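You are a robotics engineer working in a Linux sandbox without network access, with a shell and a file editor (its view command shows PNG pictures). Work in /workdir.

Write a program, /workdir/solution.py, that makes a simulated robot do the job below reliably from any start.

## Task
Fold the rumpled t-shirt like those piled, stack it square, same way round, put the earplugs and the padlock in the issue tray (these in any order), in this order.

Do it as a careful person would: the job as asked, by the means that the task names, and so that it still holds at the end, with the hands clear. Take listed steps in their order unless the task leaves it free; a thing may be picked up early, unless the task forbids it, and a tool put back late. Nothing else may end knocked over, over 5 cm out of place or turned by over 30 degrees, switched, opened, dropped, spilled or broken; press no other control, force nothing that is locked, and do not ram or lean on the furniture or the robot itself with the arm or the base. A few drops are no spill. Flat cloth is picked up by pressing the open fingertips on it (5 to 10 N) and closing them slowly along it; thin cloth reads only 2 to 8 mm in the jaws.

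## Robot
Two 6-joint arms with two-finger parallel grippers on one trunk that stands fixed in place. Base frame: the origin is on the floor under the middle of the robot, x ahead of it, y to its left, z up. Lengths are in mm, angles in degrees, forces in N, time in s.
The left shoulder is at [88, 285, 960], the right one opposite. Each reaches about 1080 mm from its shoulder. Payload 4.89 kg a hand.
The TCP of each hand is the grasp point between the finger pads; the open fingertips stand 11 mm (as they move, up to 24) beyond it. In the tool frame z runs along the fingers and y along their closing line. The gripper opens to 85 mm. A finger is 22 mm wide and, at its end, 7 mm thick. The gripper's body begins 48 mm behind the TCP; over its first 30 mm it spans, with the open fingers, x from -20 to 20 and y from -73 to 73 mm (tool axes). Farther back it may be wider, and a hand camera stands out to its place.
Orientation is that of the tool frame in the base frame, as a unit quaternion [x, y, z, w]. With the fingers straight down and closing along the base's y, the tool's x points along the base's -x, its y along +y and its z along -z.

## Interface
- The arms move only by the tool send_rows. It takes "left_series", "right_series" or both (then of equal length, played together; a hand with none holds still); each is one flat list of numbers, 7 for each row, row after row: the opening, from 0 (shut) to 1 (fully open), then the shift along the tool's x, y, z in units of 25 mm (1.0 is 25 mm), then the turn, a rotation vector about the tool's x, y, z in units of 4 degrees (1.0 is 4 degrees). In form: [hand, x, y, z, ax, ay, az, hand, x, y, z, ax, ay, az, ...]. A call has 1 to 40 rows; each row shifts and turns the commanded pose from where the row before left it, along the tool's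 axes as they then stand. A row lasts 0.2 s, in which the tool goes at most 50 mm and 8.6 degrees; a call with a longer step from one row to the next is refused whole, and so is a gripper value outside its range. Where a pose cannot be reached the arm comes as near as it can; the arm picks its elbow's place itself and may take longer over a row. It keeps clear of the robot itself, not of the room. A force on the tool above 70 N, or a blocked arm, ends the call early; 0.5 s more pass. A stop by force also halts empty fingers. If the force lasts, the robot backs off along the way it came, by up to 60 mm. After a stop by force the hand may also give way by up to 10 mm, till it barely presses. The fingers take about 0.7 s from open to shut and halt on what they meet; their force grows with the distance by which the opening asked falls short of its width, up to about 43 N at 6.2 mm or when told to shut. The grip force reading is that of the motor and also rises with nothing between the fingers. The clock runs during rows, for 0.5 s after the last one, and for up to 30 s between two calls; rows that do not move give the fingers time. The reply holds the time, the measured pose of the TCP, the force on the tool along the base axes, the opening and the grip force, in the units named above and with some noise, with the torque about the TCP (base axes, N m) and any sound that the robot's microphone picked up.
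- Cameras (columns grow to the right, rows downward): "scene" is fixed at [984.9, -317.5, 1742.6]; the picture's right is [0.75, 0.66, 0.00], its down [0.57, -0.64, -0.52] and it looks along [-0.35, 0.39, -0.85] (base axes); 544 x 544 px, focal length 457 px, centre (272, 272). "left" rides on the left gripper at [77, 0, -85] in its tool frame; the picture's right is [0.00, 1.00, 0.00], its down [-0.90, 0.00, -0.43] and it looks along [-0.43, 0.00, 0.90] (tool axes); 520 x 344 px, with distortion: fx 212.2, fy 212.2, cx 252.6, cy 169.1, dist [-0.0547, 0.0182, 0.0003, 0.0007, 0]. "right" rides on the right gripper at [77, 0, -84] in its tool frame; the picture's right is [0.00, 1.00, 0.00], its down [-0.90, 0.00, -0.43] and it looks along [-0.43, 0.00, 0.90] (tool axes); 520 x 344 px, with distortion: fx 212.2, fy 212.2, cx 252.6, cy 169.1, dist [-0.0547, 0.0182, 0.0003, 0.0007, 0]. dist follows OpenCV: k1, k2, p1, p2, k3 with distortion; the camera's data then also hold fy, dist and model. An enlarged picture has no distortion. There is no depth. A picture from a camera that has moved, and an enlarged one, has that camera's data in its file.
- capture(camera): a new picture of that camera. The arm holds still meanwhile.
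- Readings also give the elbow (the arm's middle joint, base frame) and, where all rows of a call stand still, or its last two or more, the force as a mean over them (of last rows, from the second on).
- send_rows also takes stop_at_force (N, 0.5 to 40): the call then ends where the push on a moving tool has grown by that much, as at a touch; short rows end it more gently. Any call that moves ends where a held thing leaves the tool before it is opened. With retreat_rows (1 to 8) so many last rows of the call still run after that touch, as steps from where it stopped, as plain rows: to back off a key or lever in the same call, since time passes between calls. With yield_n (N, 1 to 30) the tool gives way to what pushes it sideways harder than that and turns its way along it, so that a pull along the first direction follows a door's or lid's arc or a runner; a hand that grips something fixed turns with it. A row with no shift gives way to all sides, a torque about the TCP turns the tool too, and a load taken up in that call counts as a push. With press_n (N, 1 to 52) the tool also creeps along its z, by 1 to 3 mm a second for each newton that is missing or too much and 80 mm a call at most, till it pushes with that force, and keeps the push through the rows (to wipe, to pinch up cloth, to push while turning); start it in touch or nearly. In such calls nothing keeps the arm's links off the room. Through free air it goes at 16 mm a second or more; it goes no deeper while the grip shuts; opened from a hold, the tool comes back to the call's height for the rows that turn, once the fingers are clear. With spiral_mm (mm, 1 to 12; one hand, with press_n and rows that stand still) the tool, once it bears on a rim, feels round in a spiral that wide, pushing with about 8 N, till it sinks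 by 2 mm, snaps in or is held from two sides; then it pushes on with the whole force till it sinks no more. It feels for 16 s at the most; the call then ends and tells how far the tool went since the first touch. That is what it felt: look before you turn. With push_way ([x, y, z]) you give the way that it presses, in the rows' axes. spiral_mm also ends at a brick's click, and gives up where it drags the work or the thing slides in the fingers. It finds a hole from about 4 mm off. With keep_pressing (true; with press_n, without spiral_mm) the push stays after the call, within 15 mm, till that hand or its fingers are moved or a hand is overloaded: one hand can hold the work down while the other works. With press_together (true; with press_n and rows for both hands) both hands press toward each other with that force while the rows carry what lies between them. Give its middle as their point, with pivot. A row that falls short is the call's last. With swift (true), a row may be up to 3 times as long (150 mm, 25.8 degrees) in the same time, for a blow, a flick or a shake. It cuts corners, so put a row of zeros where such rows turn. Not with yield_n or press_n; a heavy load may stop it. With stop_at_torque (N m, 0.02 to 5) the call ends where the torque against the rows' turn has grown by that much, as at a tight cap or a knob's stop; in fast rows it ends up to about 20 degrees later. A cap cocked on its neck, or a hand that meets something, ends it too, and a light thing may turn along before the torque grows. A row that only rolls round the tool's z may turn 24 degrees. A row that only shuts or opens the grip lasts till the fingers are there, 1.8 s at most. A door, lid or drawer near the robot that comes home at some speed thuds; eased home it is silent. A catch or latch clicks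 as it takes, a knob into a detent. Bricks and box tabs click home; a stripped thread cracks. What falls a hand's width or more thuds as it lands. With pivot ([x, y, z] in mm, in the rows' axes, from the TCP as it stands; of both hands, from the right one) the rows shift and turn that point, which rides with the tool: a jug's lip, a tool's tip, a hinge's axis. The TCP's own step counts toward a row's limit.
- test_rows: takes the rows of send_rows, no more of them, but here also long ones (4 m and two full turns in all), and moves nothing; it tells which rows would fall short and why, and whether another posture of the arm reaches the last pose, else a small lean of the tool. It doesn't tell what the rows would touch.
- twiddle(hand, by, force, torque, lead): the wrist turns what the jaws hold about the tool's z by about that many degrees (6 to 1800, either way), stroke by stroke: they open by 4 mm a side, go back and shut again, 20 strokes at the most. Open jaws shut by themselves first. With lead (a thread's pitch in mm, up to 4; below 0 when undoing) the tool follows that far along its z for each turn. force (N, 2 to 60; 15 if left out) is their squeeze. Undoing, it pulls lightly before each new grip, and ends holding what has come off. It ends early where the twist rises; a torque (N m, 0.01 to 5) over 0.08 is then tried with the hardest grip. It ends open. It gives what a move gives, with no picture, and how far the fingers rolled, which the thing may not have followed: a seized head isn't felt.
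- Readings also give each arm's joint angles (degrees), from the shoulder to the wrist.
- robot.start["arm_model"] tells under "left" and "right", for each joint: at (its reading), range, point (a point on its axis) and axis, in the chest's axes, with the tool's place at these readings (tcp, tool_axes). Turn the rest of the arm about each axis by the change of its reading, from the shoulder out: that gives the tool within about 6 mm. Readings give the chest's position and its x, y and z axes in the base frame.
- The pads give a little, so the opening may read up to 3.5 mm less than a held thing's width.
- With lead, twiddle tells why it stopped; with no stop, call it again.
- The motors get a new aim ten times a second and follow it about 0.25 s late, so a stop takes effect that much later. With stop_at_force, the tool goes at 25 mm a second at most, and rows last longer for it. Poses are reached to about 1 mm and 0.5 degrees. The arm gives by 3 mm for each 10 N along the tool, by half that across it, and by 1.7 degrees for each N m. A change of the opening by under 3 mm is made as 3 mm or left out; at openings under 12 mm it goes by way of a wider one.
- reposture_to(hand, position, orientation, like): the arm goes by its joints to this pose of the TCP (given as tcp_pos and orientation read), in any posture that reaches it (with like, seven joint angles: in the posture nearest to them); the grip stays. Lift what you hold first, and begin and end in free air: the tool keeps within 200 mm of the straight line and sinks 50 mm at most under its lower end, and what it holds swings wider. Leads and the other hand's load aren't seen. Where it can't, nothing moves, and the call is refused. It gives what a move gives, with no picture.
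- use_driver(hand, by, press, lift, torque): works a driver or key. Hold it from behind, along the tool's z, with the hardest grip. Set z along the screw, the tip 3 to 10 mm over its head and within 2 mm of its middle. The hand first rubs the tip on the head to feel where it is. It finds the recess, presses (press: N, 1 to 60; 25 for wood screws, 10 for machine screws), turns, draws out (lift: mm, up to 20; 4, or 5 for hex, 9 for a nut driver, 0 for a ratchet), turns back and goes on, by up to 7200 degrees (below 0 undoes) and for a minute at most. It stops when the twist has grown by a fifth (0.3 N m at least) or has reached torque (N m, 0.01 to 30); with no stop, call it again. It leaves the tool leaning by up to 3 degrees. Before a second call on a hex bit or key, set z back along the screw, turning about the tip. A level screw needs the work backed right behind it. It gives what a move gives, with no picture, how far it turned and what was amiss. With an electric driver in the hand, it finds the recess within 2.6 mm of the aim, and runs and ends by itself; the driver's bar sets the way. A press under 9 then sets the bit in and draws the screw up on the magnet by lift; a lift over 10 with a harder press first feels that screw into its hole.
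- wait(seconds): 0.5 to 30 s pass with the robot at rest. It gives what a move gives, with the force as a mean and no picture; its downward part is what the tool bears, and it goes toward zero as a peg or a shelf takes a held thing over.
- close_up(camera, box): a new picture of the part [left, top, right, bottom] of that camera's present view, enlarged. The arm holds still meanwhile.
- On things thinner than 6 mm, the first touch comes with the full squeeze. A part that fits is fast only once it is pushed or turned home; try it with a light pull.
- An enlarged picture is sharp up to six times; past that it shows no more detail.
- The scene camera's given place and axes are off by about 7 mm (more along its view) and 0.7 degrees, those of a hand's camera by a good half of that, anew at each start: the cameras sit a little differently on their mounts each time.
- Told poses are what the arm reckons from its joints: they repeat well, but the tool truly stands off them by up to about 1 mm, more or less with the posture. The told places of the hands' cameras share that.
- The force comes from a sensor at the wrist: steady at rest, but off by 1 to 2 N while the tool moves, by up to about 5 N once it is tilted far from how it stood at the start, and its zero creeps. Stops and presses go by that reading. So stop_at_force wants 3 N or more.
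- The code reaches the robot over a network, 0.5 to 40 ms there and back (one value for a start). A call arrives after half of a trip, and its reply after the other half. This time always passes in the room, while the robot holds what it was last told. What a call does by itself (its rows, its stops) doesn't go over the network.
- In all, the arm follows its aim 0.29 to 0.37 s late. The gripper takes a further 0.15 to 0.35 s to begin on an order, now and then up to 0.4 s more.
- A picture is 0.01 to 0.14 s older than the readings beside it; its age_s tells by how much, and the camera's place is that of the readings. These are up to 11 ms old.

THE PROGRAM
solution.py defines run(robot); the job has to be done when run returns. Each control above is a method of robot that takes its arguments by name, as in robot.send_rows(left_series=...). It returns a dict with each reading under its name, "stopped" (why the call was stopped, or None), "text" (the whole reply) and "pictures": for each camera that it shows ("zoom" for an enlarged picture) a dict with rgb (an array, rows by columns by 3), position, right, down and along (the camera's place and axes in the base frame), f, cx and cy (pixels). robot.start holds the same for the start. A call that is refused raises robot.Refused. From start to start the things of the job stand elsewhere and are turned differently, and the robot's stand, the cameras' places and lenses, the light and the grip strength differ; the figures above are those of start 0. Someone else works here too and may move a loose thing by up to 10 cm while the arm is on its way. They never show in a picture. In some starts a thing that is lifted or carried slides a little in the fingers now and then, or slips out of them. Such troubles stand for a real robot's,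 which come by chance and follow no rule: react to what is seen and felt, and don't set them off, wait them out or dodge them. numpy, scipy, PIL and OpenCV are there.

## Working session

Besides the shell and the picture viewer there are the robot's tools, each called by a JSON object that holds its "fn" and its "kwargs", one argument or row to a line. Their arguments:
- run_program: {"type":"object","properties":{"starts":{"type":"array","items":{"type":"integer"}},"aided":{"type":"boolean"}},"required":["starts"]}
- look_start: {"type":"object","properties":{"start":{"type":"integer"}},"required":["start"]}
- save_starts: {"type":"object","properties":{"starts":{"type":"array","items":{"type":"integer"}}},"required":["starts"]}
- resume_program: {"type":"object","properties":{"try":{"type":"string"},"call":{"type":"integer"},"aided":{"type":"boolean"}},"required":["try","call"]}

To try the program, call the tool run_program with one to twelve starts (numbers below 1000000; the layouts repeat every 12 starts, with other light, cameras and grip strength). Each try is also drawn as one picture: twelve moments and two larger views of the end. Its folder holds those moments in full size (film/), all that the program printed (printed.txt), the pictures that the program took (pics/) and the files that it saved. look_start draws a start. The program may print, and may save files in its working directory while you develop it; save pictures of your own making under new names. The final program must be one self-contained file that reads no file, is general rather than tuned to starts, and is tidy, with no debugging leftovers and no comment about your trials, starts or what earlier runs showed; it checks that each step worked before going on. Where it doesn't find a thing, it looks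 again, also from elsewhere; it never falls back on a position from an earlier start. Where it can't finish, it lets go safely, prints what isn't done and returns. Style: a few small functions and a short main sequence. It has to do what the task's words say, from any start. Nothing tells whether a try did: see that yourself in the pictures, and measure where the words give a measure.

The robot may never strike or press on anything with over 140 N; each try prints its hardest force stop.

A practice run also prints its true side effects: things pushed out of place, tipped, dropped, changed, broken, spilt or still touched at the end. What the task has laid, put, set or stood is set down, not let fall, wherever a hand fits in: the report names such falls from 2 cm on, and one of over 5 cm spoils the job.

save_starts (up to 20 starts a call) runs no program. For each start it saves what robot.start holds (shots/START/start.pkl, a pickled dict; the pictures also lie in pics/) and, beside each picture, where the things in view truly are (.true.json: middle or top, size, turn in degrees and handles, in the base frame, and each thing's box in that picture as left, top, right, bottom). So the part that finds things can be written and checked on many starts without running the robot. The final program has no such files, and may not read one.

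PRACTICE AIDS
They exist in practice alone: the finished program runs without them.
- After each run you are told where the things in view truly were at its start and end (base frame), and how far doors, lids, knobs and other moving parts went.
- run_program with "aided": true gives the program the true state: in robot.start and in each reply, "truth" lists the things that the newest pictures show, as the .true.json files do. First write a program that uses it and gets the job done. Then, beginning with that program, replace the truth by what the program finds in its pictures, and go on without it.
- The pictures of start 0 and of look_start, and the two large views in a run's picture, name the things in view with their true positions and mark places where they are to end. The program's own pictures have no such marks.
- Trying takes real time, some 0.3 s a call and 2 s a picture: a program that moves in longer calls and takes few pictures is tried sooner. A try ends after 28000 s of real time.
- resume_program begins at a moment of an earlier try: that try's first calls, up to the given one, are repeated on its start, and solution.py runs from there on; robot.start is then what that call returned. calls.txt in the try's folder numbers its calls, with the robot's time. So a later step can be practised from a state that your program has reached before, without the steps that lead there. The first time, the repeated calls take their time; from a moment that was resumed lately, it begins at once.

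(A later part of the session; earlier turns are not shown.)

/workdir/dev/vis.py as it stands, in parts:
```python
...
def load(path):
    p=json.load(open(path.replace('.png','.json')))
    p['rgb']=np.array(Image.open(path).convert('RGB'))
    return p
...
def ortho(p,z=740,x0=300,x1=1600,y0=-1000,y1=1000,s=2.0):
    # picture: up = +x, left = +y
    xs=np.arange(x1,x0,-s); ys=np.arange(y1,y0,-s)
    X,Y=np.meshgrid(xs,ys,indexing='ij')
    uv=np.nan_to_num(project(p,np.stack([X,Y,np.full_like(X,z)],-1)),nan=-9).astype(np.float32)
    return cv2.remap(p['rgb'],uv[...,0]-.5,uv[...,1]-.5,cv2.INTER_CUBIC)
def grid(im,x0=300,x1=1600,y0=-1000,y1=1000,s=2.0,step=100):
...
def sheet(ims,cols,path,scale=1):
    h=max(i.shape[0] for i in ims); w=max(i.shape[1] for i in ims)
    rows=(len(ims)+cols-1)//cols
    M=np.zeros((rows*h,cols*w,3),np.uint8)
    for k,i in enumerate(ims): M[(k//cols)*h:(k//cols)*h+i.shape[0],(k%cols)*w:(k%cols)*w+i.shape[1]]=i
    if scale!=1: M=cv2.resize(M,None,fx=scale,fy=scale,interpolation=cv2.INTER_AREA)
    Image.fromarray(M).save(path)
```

View /workdir/pics/t.png

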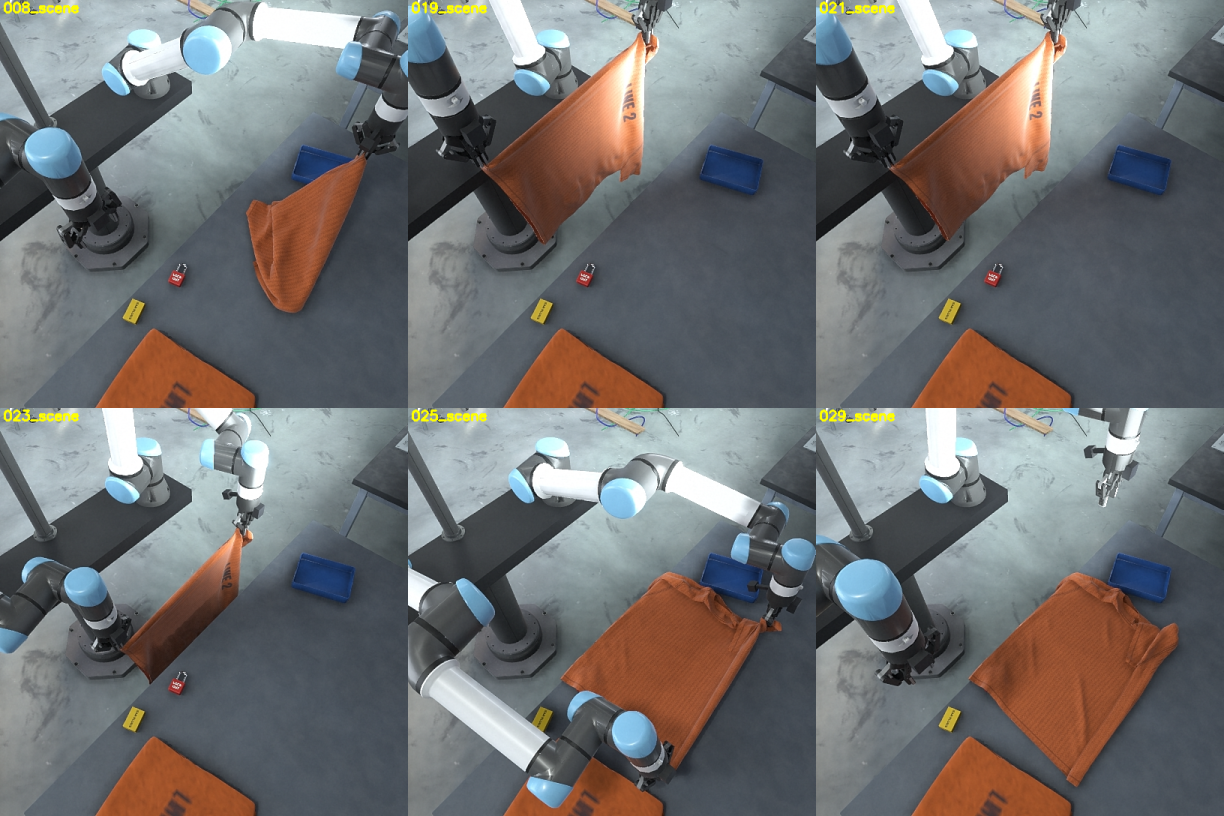

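```bash
cd /workdir; python3 - <<'E'
import sys,glob; sys.path.insert(0,'dev')
from vis import *
ims=[]
for r in ['004_start0','004_start5']:
    for n in ['008_scene','009_right','014_right']:
        fs=glob.glob(f'runs/{r}/pics/*{n[3:]}.png'); fs.sort()
        f=f'runs/{r}/pics/{n}.png'
        try: p=load(f)
        except Exception as e: print(e); continue
        if 'scene' in n: ims.append(grid(ortho(p,745,500,1100,-300,500,1.4),500,1100,-300,500,1.4))
        else: ims.append(p['rgb'])
sheet(ims,3,'pics/t.png')
import json
for k in range(12):
    d=json.load(open(f'shots/{k}/pics/000_scene.true.json'))['things']
    print(k,[(t['name'][:4],t.get('centre'),t.get('yaw')) for t in d if 'centre' in t and 'rump' not in t['name']])
E
cat runs/004_start0/calls.txt | cut -c1-200
```

```text
[Errno 2] No such file or directory: 'runs/004_start5/pics/014_right.json'
0 [('earp', [666.0, -253.0, 751.0], -71.0), ('padl', [685.0, -85.0, 750.0], 17.0), ('issu', [812.0, 546.0, 757.0], -70.0)]
1 [('earp', [752.0, -313.0, 751.0], -88.0), ('padl', [712.0, -486.0, 750.0], -170.0), ('fold', [944.0, -511.0, 769.0], -90.0)]
2 [('earp', [664.0, -359.0, 751.0], -95.0), ('padl', [679.0, -541.0, 750.0], -178.0)]
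3 [('earp', [630.0, -181.0, 751.0], -77.0), ('padl', [636.0, -393.0, 750.0], -179.0), ('fold', [925.0, -392.0, 769.0], -86.0), ('fold', [941.0, -395.0, 749.0], -89.0)]
4 [('earp', [643.0, -306.0, 751.0], -99.0), ('padl', [640.0, -533.0, 750.0], -169.0), ('issu', [751.0, 359.0, 757.0], -60.0), ('fold', [897.0, -508.0, 769.0], -79.0)]
5 [('earp', [621.0, -187.0, 751.0], -90.0), ('padl', [619.0, -295.0, 750.0], -178.0), ('fold', [860.0, -294.0, 769.0], -92.0), ('issu', [769.0, 557.0, 757.0], -72.0), ('fold', [877.0, -305.0, 749.0], -95.0)]
6 [('earp', [697.0, -318.0, 751.0], -79.0), ('padl', [707.0, -433.0, 750.0], 176.0), ('issu', [881.0, 445.0, 757.0], -83.0)]
7 [('earp', [675.0, -257.0, 751.0], 127.0), ('padl', [686.0, -355.0, 750.0], -174.0)]
8 [('earp', [663.0, -265.0, 751.0], -82.0), ('padl', [632.0, -387.0, 750.0], -178.0)]
9 [('earp', [723.0, -282.0, 751.0], -74.0), ('padl', [725.0, -446.0, 750.0], -173.0), ('issu', [895.0, 442.0, 757.0], -113.0)]
10 [('earp', [745.0, -109.0, 751.0], -113.0), ('padl', [762.0, -294.0, 750.0], 169.0), ('issu', [832.0, 600.0, 757.0], -64.0)]
11 [('earp', [649.0, -249.0, 751.0], 115.0), ('padl', [628.0, -511.0, 750.0], 164.0), ('fold', [916.0, -507.0, 769.0], -77.0), ('issu', [721.0, 385.0, 757.0], -57.0)]
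1 1.0 s send_rows
2 4.4 s send_rows
3 5.9 s send_rows
4 13.7 s send_rows
5 16.2 s send_rows
6 16.3 s capture
7 16.3 s capture
8 19.9 s send_rows
9 21.1 s send_rows
10 30.3 s send_rows
11 30.3 s capture
12 31.7 s send_rows
13 35.7 s send_rows
14 37.8 s send_rows
15 37.9 s capture
16 39.0 s send_rows
17 39.0 s capture
18 41.4 s send_rows
19 41.5 s capture
20 45.7 s send_rows
21 45.7 s capture
22 47.5 s send_rows
23 51.1 s send_rows
24 51.1 s capture
25 51.1 s capture
26 51.2 s capture
```

View /workdir/pics/t.png

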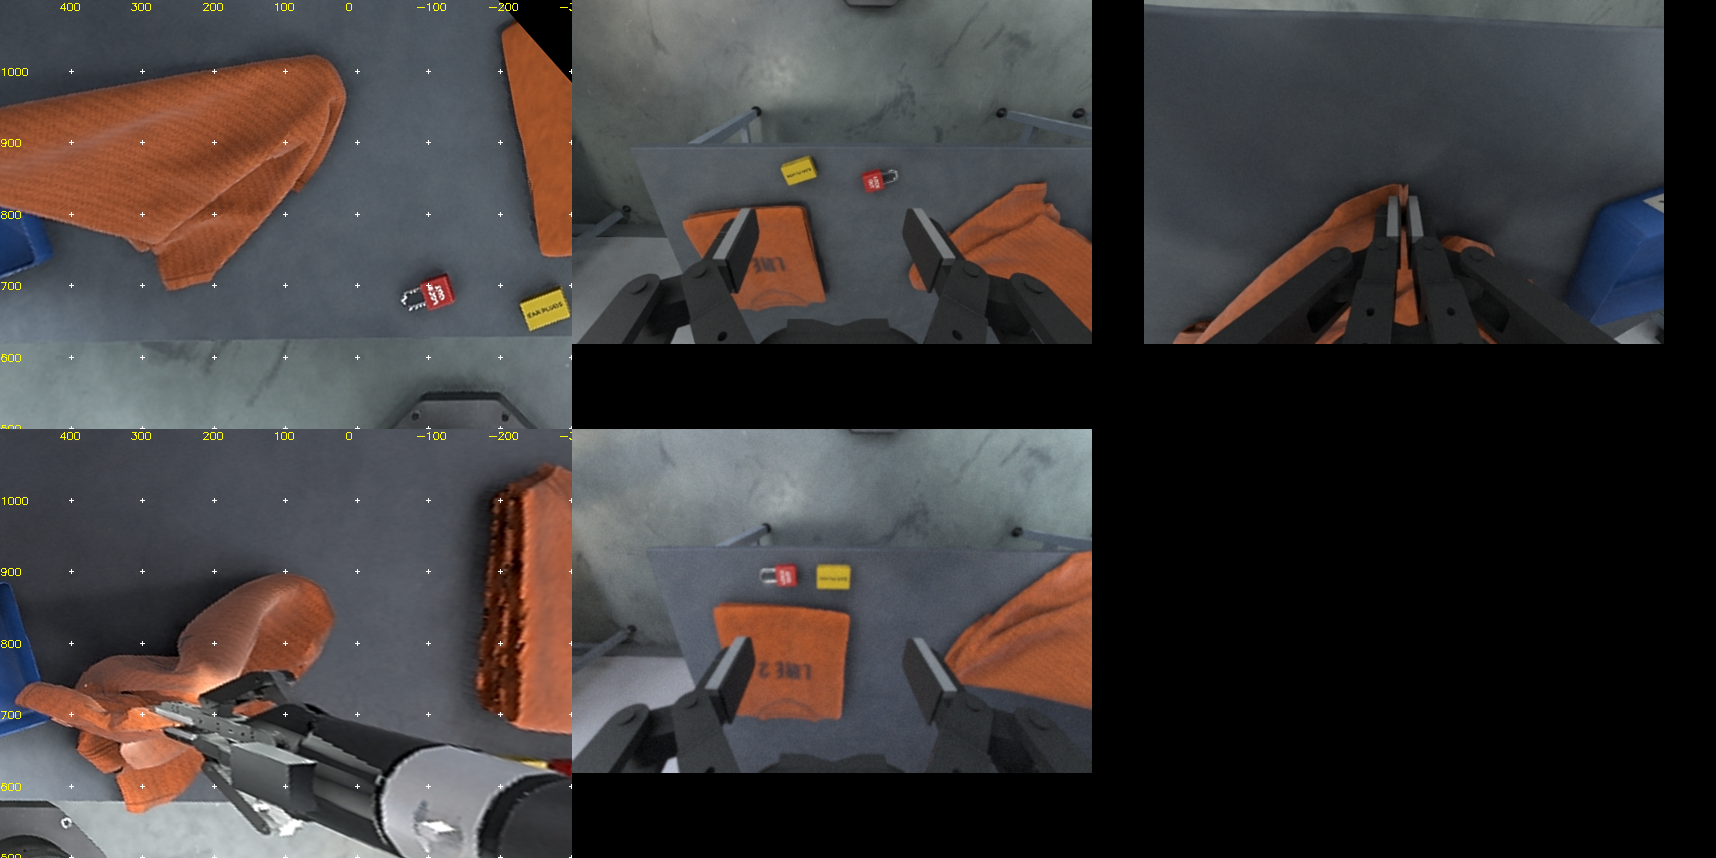

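```bash
cd /workdir; python3 - <<'E'
import json,glob
for k in range(12):
    seen={}
    for c in ['scene','left','right']:
        for t in json.load(open(f'shots/{k}/pics/000_{c}.true.json'))['things']:
            if 'fold' in t['name'] or ('tray' in t['name'] and 'centre' in t): seen[(t['name'],tuple(t['centre']))]=t
    print(k,[(n,c,t['yaw']) for (n,c),t in seen.items()])
print([t for t in json.load(open('shots/5/pics/000_scene.true.json'))['things'] if 'fold' in t['name']])
E
ls runs/004_start5; tail -c 1500 runs/004_start5/printed.txt
```

```text
0 [('issue tray', (812.0, 546.0, 757.0), -70.0)]
1 [('folded orange t-shirt', (944.0, -511.0, 769.0), -90.0)]
2 []
3 [('folded orange t-shirt', (925.0, -392.0, 769.0), -86.0), ('folded orange t-shirt', (941.0, -395.0, 749.0), -89.0)]
4 [('issue tray', (751.0, 359.0, 757.0), -60.0), ('folded orange t-shirt', (897.0, -508.0, 769.0), -79.0)]
5 [('folded orange t-shirt', (860.0, -294.0, 769.0), -92.0), ('issue tray', (769.0, 557.0, 757.0), -72.0), ('folded orange t-shirt', (877.0, -305.0, 749.0), -95.0)]
6 [('issue tray', (881.0, 445.0, 757.0), -83.0)]
7 []
8 []
9 [('issue tray', (895.0, 442.0, 757.0), -113.0)]
10 [('issue tray', (832.0, 600.0, 757.0), -64.0)]
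11 [('folded orange t-shirt', (916.0, -507.0, 769.0), -77.0), ('issue tray', (721.0, 385.0, 757.0), -57.0)]
[{'name': 'folded orange t-shirt', 'centre': [860.0, -294.0, 769.0], 'size': [286.0, 372.0, 20.0], 'yaw': -92.0, 'tilt': 0, 'foot_top_z': [760.0, 779.0], 'box': [23, 134, 166, 207]}, {'name': 'folded orange t-shirt', 'centre': [877.0, -305.0, 749.0], 'size': [286.0, 372.0, 20.0], 'yaw': -95.0, 'tilt': 0, 'foot_top_z': [736.0, 762.0], 'box': [24, 173, 163, 212]}]
calls.txt
film
film.png
pics
printed.txt
solution.py
uch as was asked; the commanded pose now lies on the row's line, as far along as the tool got
stretched t 40.6 | l [424.4, 481.6, 1199.1] err [0. 0. 0.] F [1.5, -14.9, -1.3] w 4.8 g 40.8 | r [427.4, -95.8, 1195.5] err [0. 0. 0.] F [-0.9, 14.5, -0.8] w 4.5 g 40.3
{'name': 'rumpled orange t-shirt', 'centre': [434.0, 268.0, 982.0], 'corners': [[457.0, 490.0, 1168.0], [348.0, 419.0, 943.0], [412.0, -97.0, 1180.0], [465.0, -79.0, 1020.0]], 'top_z': 1205.0, 'own_corners': [[410.0, -94.0, 1178.0], [449.0, -59.0, 736.0], [460.0, 450.0, 666.0], [424.0, 477.0, 1084.0]], 'lies_open': 0.1, 'neck': [370.0, 412.0, 1017.0]}
 t 47.5 | l [956.7, 478.3, 834.3] err [2. 2. 4.] F [0.7, -15.9, -0.1] w 4.8 g 40.5 | r [954.8, -102.0, 831.0] err [ -0. -11.   1.] F [-2.2, 16.1, -0.8] w 4.5 g 40.7
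{'name': 'rumpled orange t-shirt', 'centre': [799.0, 258.0, 758.0], 'corners': [[992.0, 481.0, 814.0], [569.0, 460.0, 740.0], [573.0, -91.0, 744.0], [984.0, -99.0, 809.0]], 'top_z': 840.0, 'own_corners': [[942.0, -100.0, 811.0], [573.0, -91.0, 744.0], [529.0, 414.0, 674.0], [912.0, 474.0, 751.0]], 'lies_open': 0.67, 'neck': [827.0, 438.0, 751.0]}
{'name': 'rumpled orange t-shirt', 'centre': [805.0, 272.0, 745.0], 'corners': [[1013.0, 520.0, 750.0], [531.0, 421.0, 686.0], [605.0, -97.0, 742.0], [1032.0, -29.0, 753.0]], 'top_z': 806.0, 'own_corners': [[985.0, -24.0, 746.0], [605.0, -97.0, 742.0], [529.0, 415.0, 674.0], [901.0, 494.0, 742.0]], 'lies_open': 0.67, 'neck': [824.0, 441.0, 752.0]}
376.20877599716187
```

```bash
cd /workdir; cat > dev/lib1.py <<'E'
import numpy as np, cv2, pickle, time, traceback
from scipy.spatial.transform import Rotation as Rot
HANDS=('left','right')
DOWN=Rot.from_quat([0,1,0,0])
T0=time.time()
def log(*a):
    with open('log.txt','a') as f: print(*a,file=f)
def Rz(a): return Rot.from_euler('z',a,degrees=True)
def aim(yaw=0,tilt=0,toward=0):
    t=np.radians(toward)
    return Rot.from_rotvec(np.radians(tilt)*np.array([np.sin(t),-np.cos(t),0]))*Rz(yaw)*DOWN
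def stretch(h,p,R):
    side=1 if h=='left' else -1
    d=R.apply([0,0,1]); W=np.asarray(p,float)-242*d-[60,420*side,960]
    q=np.arctan2(W[1],W[0])+side*np.arcsin(134/np.hypot(W[0],W[1]))
    n=np.array([-np.sin(q),np.cos(q),0]); a=np.cross(d,n); a/=np.linalg.norm(a)
    w=W-100*a
    return np.linalg.norm(w-(w@n)*n)
def heading(h,p): return np.degrees(np.arctan2(p[1]-(420 if h=='left' else -420),p[0]-60))
def lean(h,p,yaw=0,least=0,toward=None,most=88):
    head=heading(h,p) if toward is None else toward
    best=None
    for t in range(least,most+1,2):
        R=aim(yaw,t,head); s=stretch(h,p,R)
        if s<803: return R
        if best is None or s<best[0]: best=(s,R)
    log('out of reach',h,np.round(p),best[0]); return best[1]
def reaches(h,p,yaw=0,most=80):
    return any(stretch(h,p,aim(yaw,t,heading(h,p)))<803 for t in range(0,most+1,4))
def V(*a): return np.hstack(a).astype(float)
def unit(v): return np.asarray(v,float)/np.linalg.norm(v)
class Bot:
    def __init__(s,robot):
        s.r=robot; s.last=robot.start; s.things={}; s.calls=0; s.note(robot.start)
        s.grip={h:(0.0 if s.last[h+'_gripper_force']>10 else min(1,s.last[h+'_gripper_width']/85)) for h in HANDS}
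        s.sync()
    def sync(s):
        s.p={h:np.array(s.last[h+'_tcp_pos'],float) for h in HANDS}
        s.R={h:Rot.from_quat(s.last[h+'_orientation']) for h in HANDS}
    def note(s,rep):
        if 'left_tcp_pos' in rep: s.last=rep
        for t in rep.get('truth') or []:
            if 'centre' not in t: continue
            n=t['name']
            k='shirt' if 'rumpled' in n else ('pile' if t['centre'][2]>760 else 'pile0') if 'folded' in n else 'tray' if 'tray' in n else n
            s.things[k]=t
        return rep
    def call(s,name,**kw):
        s.calls+=1; return s.note(getattr(s.r,name)(**kw))
    def play(s,paths,**kw):
        n=len(next(iter(paths.values())))
        for a in range(0,n,40):
            args={}
            for h,path in paths.items():
                rows=[]
                for p,R,g in path[a:a+40]:
                    rows+=[float(min(1,max(0,g))),*(s.R[h].inv().apply(p-s.p[h])/25),*((s.R[h].inv()*R).as_rotvec(degrees=True)/4)]
                    s.p[h],s.R[h],s.grip[h]=np.array(p,float),R,g
                args[h+'_series']=[float(v) for v in rows]
            rep=s.call('send_rows',**args,**kw)
            if rep['stopped']:
                log('  stopped:',rep['stopped'][:100]); s.sync(); return rep
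            if 'press_n' in kw: s.sync()
            elif max(np.linalg.norm(s.p[h]-s.last[h+'_tcp_pos']) for h in paths)>14:
                log('  short:',{h:np.round(s.p[h]) for h in paths},[l for l in rep['text'].split('\n') if not l.startswith(('left_','right_','chest'))]); s.sync(); return rep
        return rep
    def go(s,step=48,turn=8.4,n=1,**kw):
        ways={h:kw.pop(h) for h in HANDS if h in kw}
        ways={h:(w if isinstance(w,list) else [w]) for h,w in ways.items()}
        cur={h:(s.p[h],s.R[h],s.grip[h]) for h in ways}
        paths={h:[] for h in ways}
        for k in range(len(next(iter(ways.values())))):
            nxt={}
            for h in ways:
                w=tuple(ways[h][k])+(None,None)
                nxt[h]=(cur[h][0] if w[0] is None else np.array(w[0],float),cur[h][1] if w[1] is None else w[1],cur[h][2] if w[2] is None else w[2])
            m=int(np.ceil(max([n]+[max(np.linalg.norm(nxt[h][0]-cur[h][0])/step,np.degrees((cur[h][1].inv()*nxt[h][1]).magnitude())/turn) for h in ways])))
            for h in ways:
                rv=(cur[h][1].inv()*nxt[h][1]).as_rotvec()
                for i in range(1,m+1):
                    t=i/m
                    paths[h].append((cur[h][0]*(1-t)+nxt[h][0]*t,cur[h][1]*Rot.from_rotvec(rv*t),cur[h][2]*(1-t)+nxt[h][2]*t))
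            cur=nxt
        return s.play(paths,**kw)
    def show(s,tag=''):
        L=s.last
        log(f"#{s.calls} {tag} t={L['time']} wall={time.time()-T0:.0f}",*[f"| {h[0]} {np.round(L[h+'_tcp_pos']).astype(int).tolist()} F {np.round(L[h+'_contact_force']).astype(int).tolist()} w {L[h+'_gripper_width']} g {L[h+'_gripper_force']}" for h in HANDS])
    def cap(s,c): return s.call('capture',camera=c)['pictures'][c]
    def zoom(s,c,box=(105,0,405,200)): return s.call('close_up',camera=c,box=[float(b) for b in box])['pictures']['zoom']
    def state(s,tag=''):
        t=s.things['shirt']; i=lambda v:np.round(v).astype(int).tolist()
        log('   ',tag,'own',i(t['own_corners']),'neck',i(t['neck']),'open',t['lies_open'],'top',t['top_z'],'corners',i(t['corners']))
    def own(s): return [np.array(c[:2]) for c in s.things['shirt']['own_corners']]
    def pinch(s,spots,wide=.5,style=0,z=740):
        """spots: hand -> (xy,R)"""
        zs=z if isinstance(z,dict) else {h:z for h in spots}
        s.go(**{h:[(V(xy,zs[h]+100),R,wide),(V(xy,zs[h]+40),)] for h,(xy,R) in spots.items()})
        if style==0:
            s.play({h:[(s.p[h],s.R[h],g) for g in (wide,wide*.66,wide*.33,0)] for h in spots},press_n=7)
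        else:
            for h,(xy,R) in spots.items():
                s.go(**{h:(V(xy,zs[h]+8),)},step=5,stop_at_force=4)
            s.show('touch')
            if style==1: s.play({h:[(s.p[h],s.R[h],0)] for h in spots},press_n=7)
            else: s.play({h:[(s.p[h]+[0,0,.3*i],s.R[h],wide*max(0,1-i/6)) for i in range(1,9)] for h in spots})
        s.show('shut')
    def release(s,hands=HANDS,g=.45,up=90):
        s.go(**{h:(None,None,g) for h in hands})
        s.go(**{h:(s.p[h]+[0,0,up],) for h in hands})
    def survey(s,yl=250,yr=-330,x=700):
        s.go(left=([x,yl,1240],aim(0,12),1),right=([x,yr,1240],aim(0,12),1))
        s.cap('scene'); s.cap('left'); s.cap('right')
def rigid(A,B):
    A,B=np.array(A)[:,:2],np.array(B)[:,:2]
    a=(A-A.mean(0))@[1,1j]; b=(B-B.mean(0))@[1,1j]
    r=(b*a.conj()).sum(); r/=abs(r)
    def f(p):
        q=((np.array(p)-A.mean(0))@[1,1j])*r
        return np.array([q.real,q.imag])+B.mean(0)
    return f,np.degrees(np.angle(r))
OWN8=[[628.0, 205.0, 743.0], [730.0, 20.0, 755.0], [690.0, 140.0, 741.0], [698.0, 311.0, 741.0]]
CENT={0:(859,139),1:(867,0),2:(821,0),3:(771,103),4:(777,-17),5:(726,194),6:(846,115),7:(792,136),8:(728,80),9:(886,98),10:(855,205),11:(774,-9)}
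EDGE={0:622,1:668,2:632,3:585,4:570,5:575,6:625,7:622,8:575,9:675,10:660,11:578}
LEFT=[775,650,640,745,625,835,755,805,750,750,840,660]
TRAY=[440,258,270,340,255,460,360,480,350,335,490,265]
def which(b): return min(CENT,key=lambda k:np.hypot(*(np.array(CENT[k])-b.things['shirt']['centre'][:2])))
def wrap(a,m=180): return (a+m/2)%m-m/2
def park(b,k):
    xe=EDGE[k]; y=LEFT[k]-1400+60
    for n in sorted(('earplugs','padlock'),key=lambda n:b.things[n]['centre'][1]):
        t=b.things[n]; c=np.array(t['centre'][:2])
        if c[1]<TRAY[k]-820 or c[1]<y+20: y=c[1]+110 if c[1]<y+100 else y; continue
        along=t['yaw']+(90 if n=='padlock' else 0)
        if n=='padlock': c=c-16*np.array([np.cos(np.radians(along)),np.sin(np.radians(along))])
        yaw=wrap(along-90)+90
        b.go(right=[(V(c,860),aim(yaw),.72),(V(c,767),)]); b.go(right=(None,None,0)); b.show('item')
        q=[xe+42,y]
        b.go(right=[(V(c,830),),(V(q,830),aim(90)),(V(q,768),)]); b.release(['right'],.68); y+=105
def run(robot):
    b=Bot(robot)
    try: main(b)
    except Exception: log(traceback.format_exc()); print('error')
    b.show('end')
E
cat > dev/e2.py <<'E'
def main(b):
    k=which(b); xe=EDGE[k]; style=k%3; var=k//3
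    log('layout',k,'style',style,'var',var)
    b.survey(); b.zoom('left'); b.zoom('right'); log({n:(t['centre'],t.get('yaw')) for n,t in b.things.items()})
    park(b,k)
    T,ang=rigid(OWN8,b.things['shirt']['own_corners'])
    g=T([805,275])
    b.go(right=([620,-150,1100],aim(),1))
    b.pinch({'left':(g,lean('left',V(g,765),ang+90))},.55,style)
    q=V(g+[50,50],1000)
    b.go(left=[(b.p['left']+[10,0,120],),(q,lean('left',q,ang+90))],step=35); b.show('lifted')
    b.cap('scene'); b.cap('right'); b.state()
    H=b.own()[0]+Rz(ang).apply([20,-14,0])[:2]
    b.pinch({'right':(H,lean('right',V(H,765),ang))},.45,style)
    b.cap('right')
    tilt,drag=[(0,120),(15,0),(25,0),(20,100)][var]
    yl=TRAY[k]-90; D=555
    def pair(x,yl,z,t):
        L=V(x,yl,z); R=V(x,yl-D*np.cos(np.radians(t)),z+D*np.sin(np.radians(t)))
        return L,R
    b.go(right=(b.p['right']+[0,0,100],),step=35)
    L,R=pair(800,yl,1370,0)
    b.go(left=(L,aim(0,45,0)),right=(R,aim(0,45,0)),step=35); b.show('hang'); b.cap('scene'); b.state()
    X=1040
    while not (reaches('left',pair(X,yl,1330,tilt)[0]) and reaches('right',pair(X,yl,1330,tilt)[1],most=88)): X-=10
    L,R=pair(X,yl,1330,tilt)
    b.go(left=(L,lean('left',L,0,45)),right=(R,lean('right',R,0,45)),step=30); b.show('far'); b.cap('scene'); b.state()
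    pts=[pair(X-130,yl,1200,tilt*.8),pair(X-250-drag*.3,yl-drag*.5,1100,0),pair(X-450-drag*.5,yl-drag,900,0),pair(min(xe-20,X-500-drag*.5),yl-drag,820,0)]
    ts=[55,45,30,20]
    b.go(left=[(p[0],lean('left',p[0],0,t)) for p,t in zip(pts,ts)],right=[(p[1],lean('right',p[1],0,t)) for p,t in zip(pts,ts)],step=30); b.show('laid'); b.cap('scene'); b.state()
    b.release(); b.survey(yl-100,yl-480); b.state('spread')
    H1,H2,S1,S2=b.own()
    u=unit(S1-H2); n=np.array([-u[1],u[0]]); a=np.degrees(np.arctan2(u[1],u[0]))
    A=S1+87*n-10*u; B=H2+87*n+22*u
    onpile=B[1]<b.things['pile']['centre'][1]+170 if 'pile' in b.things else True
    if min(A[0],B[0])<xe+20: log('fold line off table'); return
    b.pinch({'left':(A,lean('left',V(A,765),a)),'right':(B,lean('right',V(B,765),a))},.5,style,{'left':740,'right':779 if onpile else 740})
    D=np.linalg.norm(A-B)-25; yl=TRAY[k]-70; log('D',D)
    b.go(left=(b.p['left']+[0,0,60],),right=(b.p['right']+[0,0,60],),step=30)
    L,R=pair(xe-70,yl,1260,0)
    b.go(left=(L,aim(90)),right=(R,aim(90)),step=35); b.show('hang2')
    b.go(left=(L+[0,70,0],),right=(R-[0,70,0],),step=5,stop_at_force=3); b.show('taut'); b.cap('scene'); b.state()
    D=b.p['left'][1]-b.p['right'][1]-12
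    X=xe+335
    pts=[pair(xe-70,yl,1000,0),pair(xe+30,yl,850,0),pair(X-40,yl,830,0)]
    b.go(left=[(p[0],lean('left',p[0],90)) for p in pts],right=[(p[1],lean('right',p[1],90)) for p in pts],step=30)
    L,R=pair(X,yl,775,0); R[2]=815
    b.go(left=(L,lean('left',L,90)),right=(R,lean('right',R,90)),step=20); b.show('laid2'); b.cap('scene'); b.state()
    b.release(); b.survey(yl-100,yl-480); b.state('fold1')
    A=V(X-286+10,yl-5); B=V(X-286+10,yl-D-10)
    b.pinch({'left':(A,aim(90)),'right':(B,aim(90))},.5,style,{'left':740,'right':760})
    A[1]-=8; B[1]+=8
    b.go(left=[(V(A+[40,0],870),),(V(A+[200,0],985),),(V(A+[-5,0],778),)],right=[(V(B+[40,0],870),),(V(B+[200,0],985),),(V(B+[-5,0],778),)],step=25); b.show('tucked'); b.cap('scene')
    b.release(); b.survey(yl-100,yl-480); b.state('fold2')
    yh=b.things['shirt']['neck'][1]+20-372
    A=V(X-286+25,yh); B=V(X-20,yh)
    b.pinch({'left':(A,aim(0)),'right':(B,lean('right',V(B,765),0,toward=0))},.55,style,{'left':745,'right':745})
    D=B[0]-A[0]-8; c=(A+B)/2
    yc=max(yh,(b.things['pile']['centre'][1] if 'pile' in b.things else -400)+350)
    def rot(c,z,t,tl):
        d=D/2*np.array([np.cos(np.radians(t)),np.sin(np.radians(t))])
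        L,R=V(c-d,z),V(c+d,z)
        return (L,lean('left',L,t,tl)),(R,lean('right',R,t,tl))
    w=[rot(c,900,0,0),rot(c,1160,0,0),rot(c,1160,-45,0),rot(V(c[0],yc),1160,-90,20)]
    b.go(left=[p[0] for p in w],right=[p[1] for p in w],step=30); b.show('hang3'); b.cap('scene'); b.state()
    X=1100
    while not (reaches('left',V(X,yc+D/2,1140),-90) and reaches('right',V(X,yc-D/2,1140),-90)): X-=10
    b.go(**dict(zip(HANDS,rot(V(X,yc),1140,-90,40))),step=25); b.show('far3')
    w=[rot(V(X,yc),1110,-90,40),rot(V(X-180,yc),935,-90,40),rot(V(X-365,yc),778,-90,35)]
    b.go(left=[p[0] for p in w],right=[p[1] for p in w],step=25); b.show('laid3'); b.cap('scene')
    b.release(g=.35); b.survey(yc+150,yc-280); b.state('packet')
    if 'pile' in b.things:
        t=b.things['pile']; q=V(t['centre'][0]-60,t['centre'][1]-215)
        b.go(right=[(V(q,900),aim(0),0),(V(q,772),)]); b.go(right=(V(q+[0,80],772),),step=5,stop_at_force=12); b.show('push')
        b.go(right=[(V(q,790),),(V(q,900),)]); b.survey(yc+150,t['centre'][1]); log(t['centre'],'->',b.things['pile']['centre'])
E
cat dev/lib1.py dev/e2.py > solution.py; python3 -c "import solution"
```

```text
(no output)
```

{"fn": "run_program", "kwargs": {
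  "starts": [0,1,2,3,4,5,6,7,8,9,10,11],
  "aided": true
}}

```text
start 0: the program ran to its end; ended at 154 s after 83 calls; force stops 0; side effects: work shirt on the floor; picture: runs/005_start0/film.png
truly, at the start (base frame, mm): rumpled orange t-shirt middle [859.0, 139.0, 759.0], its own corners (two of the hem, then the upper outer ends) [[758.0, 264.0, 743.0], [861.0, 79.0, 755.0], [821.0, 199.0, 741.0], [827.0, 369.0, 741.0]], the middle of its top edge [894.0, 227.0, 742.0], 26% lying open; earplugs middle [666.0, -253.0, 751.0], turned -71.0 degrees; issue tray top [812.0, 546.0, 744.0], turned -70.0 degrees; padlock middle [685.0, -85.0, 750.0], turned 17.0 degrees; issue tray middle [812.0, 546.0, 757.0], turned -70.0 degrees
truly, at the end (base frame, mm): rumpled orange t-shirt middle [545.0, 346.0, 24.0], its own corners (two of the hem, then the upper outer ends) [[379.0, 395.0, 2.0], [508.0, 292.0, 1.0], [622.0, 392.0, 1.0], [648.0, 228.0, 18.0]], the middle of its top edge [671.0, 309.0, 6.0], 26% lying open; earplugs middle [665.0, -565.0, 751.0], turned -90.0 degrees; issue tray top [812.0, 546.0, 744.0], turned -70.0 degrees; padlock middle [664.0, -443.0, 750.0], turned 0.0 degrees

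start 1: the program ran to its end; ended at 67 s after 40 calls; force stops 0; side effects: work shirt on the floor; picture: runs/005_start1/film.png
truly, at the start (base frame, mm): rumpled orange t-shirt middle [867.0, 0.0, 759.0], its own corners (two of the hem, then the upper outer ends) [[783.0, 136.0, 743.0], [863.0, -60.0, 755.0], [837.0, 64.0, 741.0], [865.0, 232.0, 741.0]], the middle of its top edge [913.0, 83.0, 742.0], 25% lying open; earplugs middle [752.0, -313.0, 751.0], turned -88.0 degrees; issue tray top [941.0, 336.0, 744.0], turned -92.0 degrees; padlock middle [712.0, -486.0, 750.0], turned -170.0 degrees; folded orange t-shirt middle [944.0, -511.0, 769.0], turned -90.0 degrees
truly, at the end (base frame, mm): rumpled orange t-shirt middle [705.0, -171.0, 6.0], its own corners (two of the hem, then the upper outer ends) [[851.0, -525.0, 2.0], [534.0, -513.0, 2.0], [387.0, -15.0, 1.0], [973.0, -58.0, 1.0]], the middle of its top edge [720.0, 117.0, 2.0], 80% lying open; earplugs middle [710.0, -586.0, 751.0], turned -90.0 degrees; issue tray top [941.0, 336.0, 744.0], turned -92.0 degrees; padlock middle [710.0, -706.0, 750.0], turned 180.0 degrees

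start 2: the program ran to its end; ended at 194 s after 91 calls; force stops 0; side effects: none; picture: runs/005_start2/film.png
truly, at the start (base frame, mm): rumpled orange t-shirt middle [821.0, 0.0, 759.0], its own corners (two of the hem, then the upper outer ends) [[756.0, 146.0, 743.0], [808.0, -59.0, 755.0], [800.0, 68.0, 741.0], [850.0, 230.0, 741.0]], the middle of its top edge [877.0, 75.0, 742.0], 26% lying open; earplugs middle [664.0, -359.0, 751.0], turned -95.0 degrees; issue tray top [810.0, 367.0, 744.0], turned -57.0 degrees; padlock middle [679.0, -541.0, 750.0], turned -178.0 degrees
truly, at the end (base frame, mm): rumpled orange t-shirt middle [856.0, -117.0, 758.0], its own corners (two of the hem, then the upper outer ends) [[859.0, 52.0, 742.0], [852.0, -254.0, 741.0], [966.0, -283.0, 741.0], [1016.0, 16.0, 749.0]], the middle of its top edge [1041.0, -53.0, 742.0], 35% lying open; earplugs middle [674.0, -595.0, 751.0], turned -89.0 degrees; issue tray top [810.0, 367.0, 744.0], turned -57.0 degrees; padlock middle [675.0, -716.0, 750.0], turned -180.0 degrees

start 3: the program ran to its end; ended at 160 s after 83 calls; force stops 0; side effects: none; picture: runs/005_start3/film.png
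truly, at the start (base frame, mm): rumpled orange t-shirt middle [771.0, 103.0, 759.0], its own corners (two of the hem, then the upper outer ends) [[691.0, 241.0, 743.0], [764.0, 43.0, 755.0], [743.0, 168.0, 741.0], [776.0, 335.0, 741.0]], the middle of its top edge [819.0, 184.0, 742.0], 26% lying open; earplugs middle [630.0, -181.0, 751.0], turned -77.0 degrees; issue tray top [852.0, 445.0, 744.0], turned -107.0 degrees; padlock middle [636.0, -393.0, 750.0], turned -179.0 degrees; folded orange t-shirt middle [925.0, -392.0, 769.0], turned -86.0 degrees; folded orange t-shirt middle [941.0, -395.0, 749.0], turned -89.0 degrees
truly, at the end (base frame, mm): rumpled orange t-shirt middle [654.0, 97.0, 709.0], its own corners (two of the hem, then the upper outer ends) [[848.0, 291.0, 742.0], [571.0, 294.0, 700.0], [568.0, 44.0, 476.0], [765.0, 89.0, 797.0]], the middle of its top edge [505.0, 54.0, 661.0], 34% lying open; earplugs middle [627.0, -491.0, 751.0], turned -90.0 degrees; issue tray top [852.0, 445.0, 744.0], turned -107.0 degrees; padlock middle [627.0, -611.0, 750.0], turned -180.0 degrees

start 4: the program ran to its end; ended at 159 s after 91 calls; force stops 0; side effects: none; picture: runs/005_start4/film.png
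truly, at the start (base frame, mm): rumpled orange t-shirt middle [777.0, -17.0, 759.0], its own corners (two of the hem, then the upper outer ends) [[667.0, 100.0, 743.0], [784.0, -77.0, 755.0], [735.0, 40.0, 741.0], [729.0, 210.0, 741.0]], the middle of its top edge [805.0, 73.0, 742.0], 26% lying open; earplugs middle [643.0, -306.0, 751.0], turned -99.0 degrees; issue tray top [751.0, 359.0, 744.0], turned -60.0 degrees; padlock middle [640.0, -533.0, 750.0], turned -169.0 degrees; issue tray middle [751.0, 359.0, 757.0], turned -60.0 degrees; folded orange t-shirt middle [897.0, -508.0, 769.0], turned -79.0 degrees
truly, at the end (base frame, mm): rumpled orange t-shirt middle [874.0, -251.0, 764.0], its own corners (two of the hem, then the upper outer ends) [[962.0, -280.0, 741.0], [846.0, -350.0, 748.0], [1019.0, -311.0, 777.0], [802.0, -189.0, 744.0]], the middle of its top edge [883.0, -120.0, 758.0], 19% lying open; earplugs middle [611.0, -611.0, 751.0], turned -90.0 degrees; issue tray top [751.0, 359.0, 744.0], turned -60.0 degrees; padlock middle [611.0, -731.0, 750.0], turned 180.0 degrees

start 5: the program ran to its end; ended at 182 s after 91 calls; force stops 0; side effects: none; picture: runs/005_start5/film.png
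truly, at the start (base frame, mm): rumpled orange t-shirt middle [726.0, 194.0, 759.0], its own corners (two of the hem, then the upper outer ends) [[620.0, 313.0, 743.0], [732.0, 133.0, 755.0], [686.0, 252.0, 741.0], [685.0, 422.0, 741.0]], the middle of its top edge [757.0, 283.0, 742.0], 26% lying open; earplugs middle [621.0, -187.0, 751.0], turned -90.0 degrees; issue tray top [769.0, 557.0, 744.0], turned -72.0 degrees; padlock middle [619.0, -295.0, 750.0], turned -178.0 degrees; folded orange t-shirt middle [860.0, -294.0, 769.0], turned -92.0 degrees; issue tray middle [769.0, 557.0, 757.0], turned -72.0 degrees; folded orange t-shirt middle [877.0, -305.0, 749.0], turned -95.0 degrees
truly, at the end (base frame, mm): rumpled orange t-shirt middle [895.0, 60.0, 756.0], its own corners (two of the hem, then the upper outer ends) [[865.0, 250.0, 742.0], [879.0, -110.0, 745.0], [1047.0, -93.0, 741.0], [1036.0, 240.0, 750.0]], the middle of its top edge [1006.0, 105.0, 746.0], 39% lying open; earplugs middle [617.0, -401.0, 751.0], turned -90.0 degrees; issue tray top [769.0, 557.0, 744.0], turned -72.0 degrees; padlock middle [617.0, -521.0, 750.0], turned -180.0 degrees

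start 6: the program ran to its end; ended at 151 s after 83 calls; force stops 2, the hardest at 88 N; side effects: none; picture: runs/005_start6/film.png
truly, at the start (base frame, mm): rumpled orange t-shirt middle [846.0, 115.0, 759.0], its own corners (two of the hem, then the upper outer ends) [[754.0, 246.0, 743.0], [844.0, 54.0, 755.0], [812.0, 177.0, 741.0], [830.0, 346.0, 741.0]], the middle of its top edge [886.0, 200.0, 742.0], 26% lying open; earplugs middle [697.0, -318.0, 751.0], turned -79.0 degrees; issue tray top [881.0, 445.0, 744.0], turned -83.0 degrees; padlock middle [707.0, -433.0, 750.0], turned 176.0 degrees; issue tray middle [881.0, 445.0, 757.0], turned -83.0 degrees
truly, at the end (base frame, mm): rumpled orange t-shirt middle [699.0, 244.0, 748.0], its own corners (two of the hem, then the upper outer ends) [[859.0, 337.0, 757.0], [604.0, 365.0, 738.0], [814.0, 330.0, 742.0], [591.0, 166.0, 584.0]], the middle of its top edge [636.0, 190.0, 741.0], 17% lying open; earplugs middle [666.0, -480.0, 751.0], turned -90.0 degrees; issue tray top [881.0, 445.0, 744.0], turned -83.0 degrees; padlock middle [666.0, -601.0, 750.0], turned -180.0 degrees

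start 7: the program ran to its end; ended at 56 s after 35 calls; force stops 0; side effects: work shirt on the floor; picture: runs/005_start7/film.png
truly, at the start (base frame, mm): rumpled orange t-shirt middle [792.0, 136.0, 759.0], its own corners (two of the hem, then the upper outer ends) [[678.0, 249.0, 743.0], [802.0, 76.0, 755.0], [748.0, 191.0, 741.0], [736.0, 361.0, 741.0]], the middle of its top edge [817.0, 227.0, 742.0], 25% lying open; earplugs middle [675.0, -257.0, 751.0], turned 127.0 degrees; issue tray top [770.0, 555.0, 744.0], turned -90.0 degrees; padlock middle [686.0, -355.0, 750.0], turned -174.0 degrees
truly, at the end (base frame, mm): rumpled orange t-shirt middle [451.0, 322.0, 17.0], its own corners (two of the hem, then the upper outer ends) [[301.0, 16.0, 2.0], [499.0, 25.0, 2.0], [577.0, 406.0, 1.0], [394.0, 549.0, 1.0]], the middle of its top edge [538.0, 485.0, 2.0], 36% lying open; earplugs middle [664.0, -535.0, 751.0], turned 90.0 degrees; issue tray top [770.0, 555.0, 744.0], turned -90.0 degrees; padlock middle [686.0, -355.0, 750.0], turned -174.0 degrees

start 8: the program ran to its end; ended at 72 s after 40 calls; force stops 0; side effects: work shirt on the floor; picture: runs/005_start8/film.png
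truly, at the start (base frame, mm): rumpled orange t-shirt middle [728.0, 80.0, 759.0], its own corners (two of the hem, then the upper outer ends) [[628.0, 205.0, 743.0], [730.0, 20.0, 755.0], [690.0, 140.0, 741.0], [698.0, 311.0, 741.0]], the middle of its top edge [763.0, 168.0, 742.0], 25% lying open; earplugs middle [663.0, -265.0, 751.0], turned -82.0 degrees; issue tray top [820.0, 431.0, 744.0], turned -93.0 degrees; padlock middle [632.0, -387.0, 750.0], turned -178.0 degrees
truly, at the end (base frame, mm): rumpled orange t-shirt middle [522.0, 136.0, 17.0], its own corners (two of the hem, then the upper outer ends) [[616.0, -34.0, 2.0], [497.0, -193.0, 2.0], [319.0, 89.0, 6.0], [592.0, 345.0, 1.0]], the middle of its top edge [515.0, 297.0, 34.0], 34% lying open; earplugs middle [617.0, -485.0, 751.0], turned -90.0 degrees; issue tray top [820.0, 431.0, 744.0], turned -93.0 degrees; padlock middle [617.0, -607.0, 750.0], turned -180.0 degrees

start 9: the program ran to its end; ended at 154 s after 83 calls; force stops 2, the hardest at 85 N; side effects: none; picture: runs/005_start9/film.png
truly, at the start (base frame, mm): rumpled orange t-shirt middle [886.0, 98.0, 759.0], its own corners (two of the hem, then the upper outer ends) [[816.0, 242.0, 743.0], [876.0, 39.0, 755.0], [863.0, 165.0, 741.0], [908.0, 330.0, 741.0]], the middle of its top edge [940.0, 176.0, 742.0], 25% lying open; earplugs middle [723.0, -282.0, 751.0], turned -74.0 degrees; issue tray top [895.0, 442.0, 744.0], turned -113.0 degrees; padlock middle [725.0, -446.0, 750.0], turned -173.0 degrees; issue tray middle [895.0, 442.0, 757.0], turned -113.0 degrees
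truly, at the end (base frame, mm): rumpled orange t-shirt middle [704.0, 209.0, 672.0], its own corners (two of the hem, then the upper outer ends) [[859.0, 195.0, 756.0], [688.0, 147.0, 741.0], [857.0, 158.0, 766.0], [602.0, 225.0, 380.0]], the middle of its top edge [648.0, 106.0, 571.0], 15% lying open; earplugs middle [717.0, -486.0, 751.0], turned -90.0 degrees; issue tray top [895.0, 442.0, 744.0], turned -113.0 degrees; padlock middle [717.0, -607.0, 750.0], turned -180.0 degrees

start 10: the program ran to its end; ended at 150 s after 92 calls; force stops 1, the hardest at 73 N; side effects: work shirt on the floor; picture: runs/005_start10/film.png
truly, at the start (base frame, mm): rumpled orange t-shirt middle [855.0, 205.0, 759.0], its own corners (two of the hem, then the upper outer ends) [[749.0, 325.0, 743.0], [860.0, 144.0, 755.0], [815.0, 263.0, 741.0], [814.0, 433.0, 741.0]], the middle of its top edge [887.0, 294.0, 742.0], 26% lying open; earplugs middle [745.0, -109.0, 751.0], turned -113.0 degrees; issue tray top [832.0, 600.0, 744.0], turned -64.0 degrees; padlock middle [762.0, -294.0, 750.0], turned 169.0 degrees; issue tray middle [832.0, 600.0, 757.0], turned -64.0 degrees
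truly, at the end (base frame, mm): rumpled orange t-shirt middle [555.0, 438.0, 19.0], its own corners (two of the hem, then the upper outer ends) [[271.0, 546.0, 8.0], [621.0, 604.0, 9.0], [491.0, 598.0, 1.0], [672.0, 252.0, 10.0]], the middle of its top edge [729.0, 390.0, 10.0], 32% lying open; earplugs middle [701.0, -394.0, 751.0], turned -90.0 degrees; issue tray top [832.0, 600.0, 744.0], turned -64.0 degrees; padlock middle [701.0, -516.0, 750.0], turned 180.0 degrees

start 11: the program ran to its end; ended at 176 s after 91 calls; force stops 0; side effects: work shirt on the floor; picture: runs/005_start11/film.png
truly, at the start (base frame, mm): rumpled orange t-shirt middle [774.0, -9.0, 759.0], its own corners (two of the hem, then the upper outer ends) [[655.0, 98.0, 743.0], [787.0, -68.0, 755.0], [727.0, 44.0, 741.0], [706.0, 213.0, 741.0]], the middle of its top edge [795.0, 84.0, 742.0], 26% lying open; earplugs middle [649.0, -249.0, 751.0], turned 115.0 degrees; issue tray top [721.0, 385.0, 744.0], turned -57.0 degrees; padlock middle [628.0, -511.0, 750.0], turned 164.0 degrees; folded orange t-shirt middle [916.0, -507.0, 769.0], turned -77.0 degrees; issue tray middle [721.0, 385.0, 757.0], turned -57.0 degrees
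truly, at the end (base frame, mm): rumpled orange t-shirt middle [500.0, 182.0, 27.0], its own corners (two of the hem, then the upper outer ends) [[628.0, 233.0, 1.0], [573.0, 117.0, 22.0], [304.0, 282.0, 5.0], [601.0, 239.0, 5.0]], the middle of its top edge [461.0, 265.0, 2.0], 19% lying open; earplugs middle [618.0, -575.0, 751.0], turned 90.0 degrees; issue tray top [721.0, 385.0, 744.0], turned -57.0 degrees; padlock middle [619.0, -695.0, 750.0], turned -180.0 degrees
```

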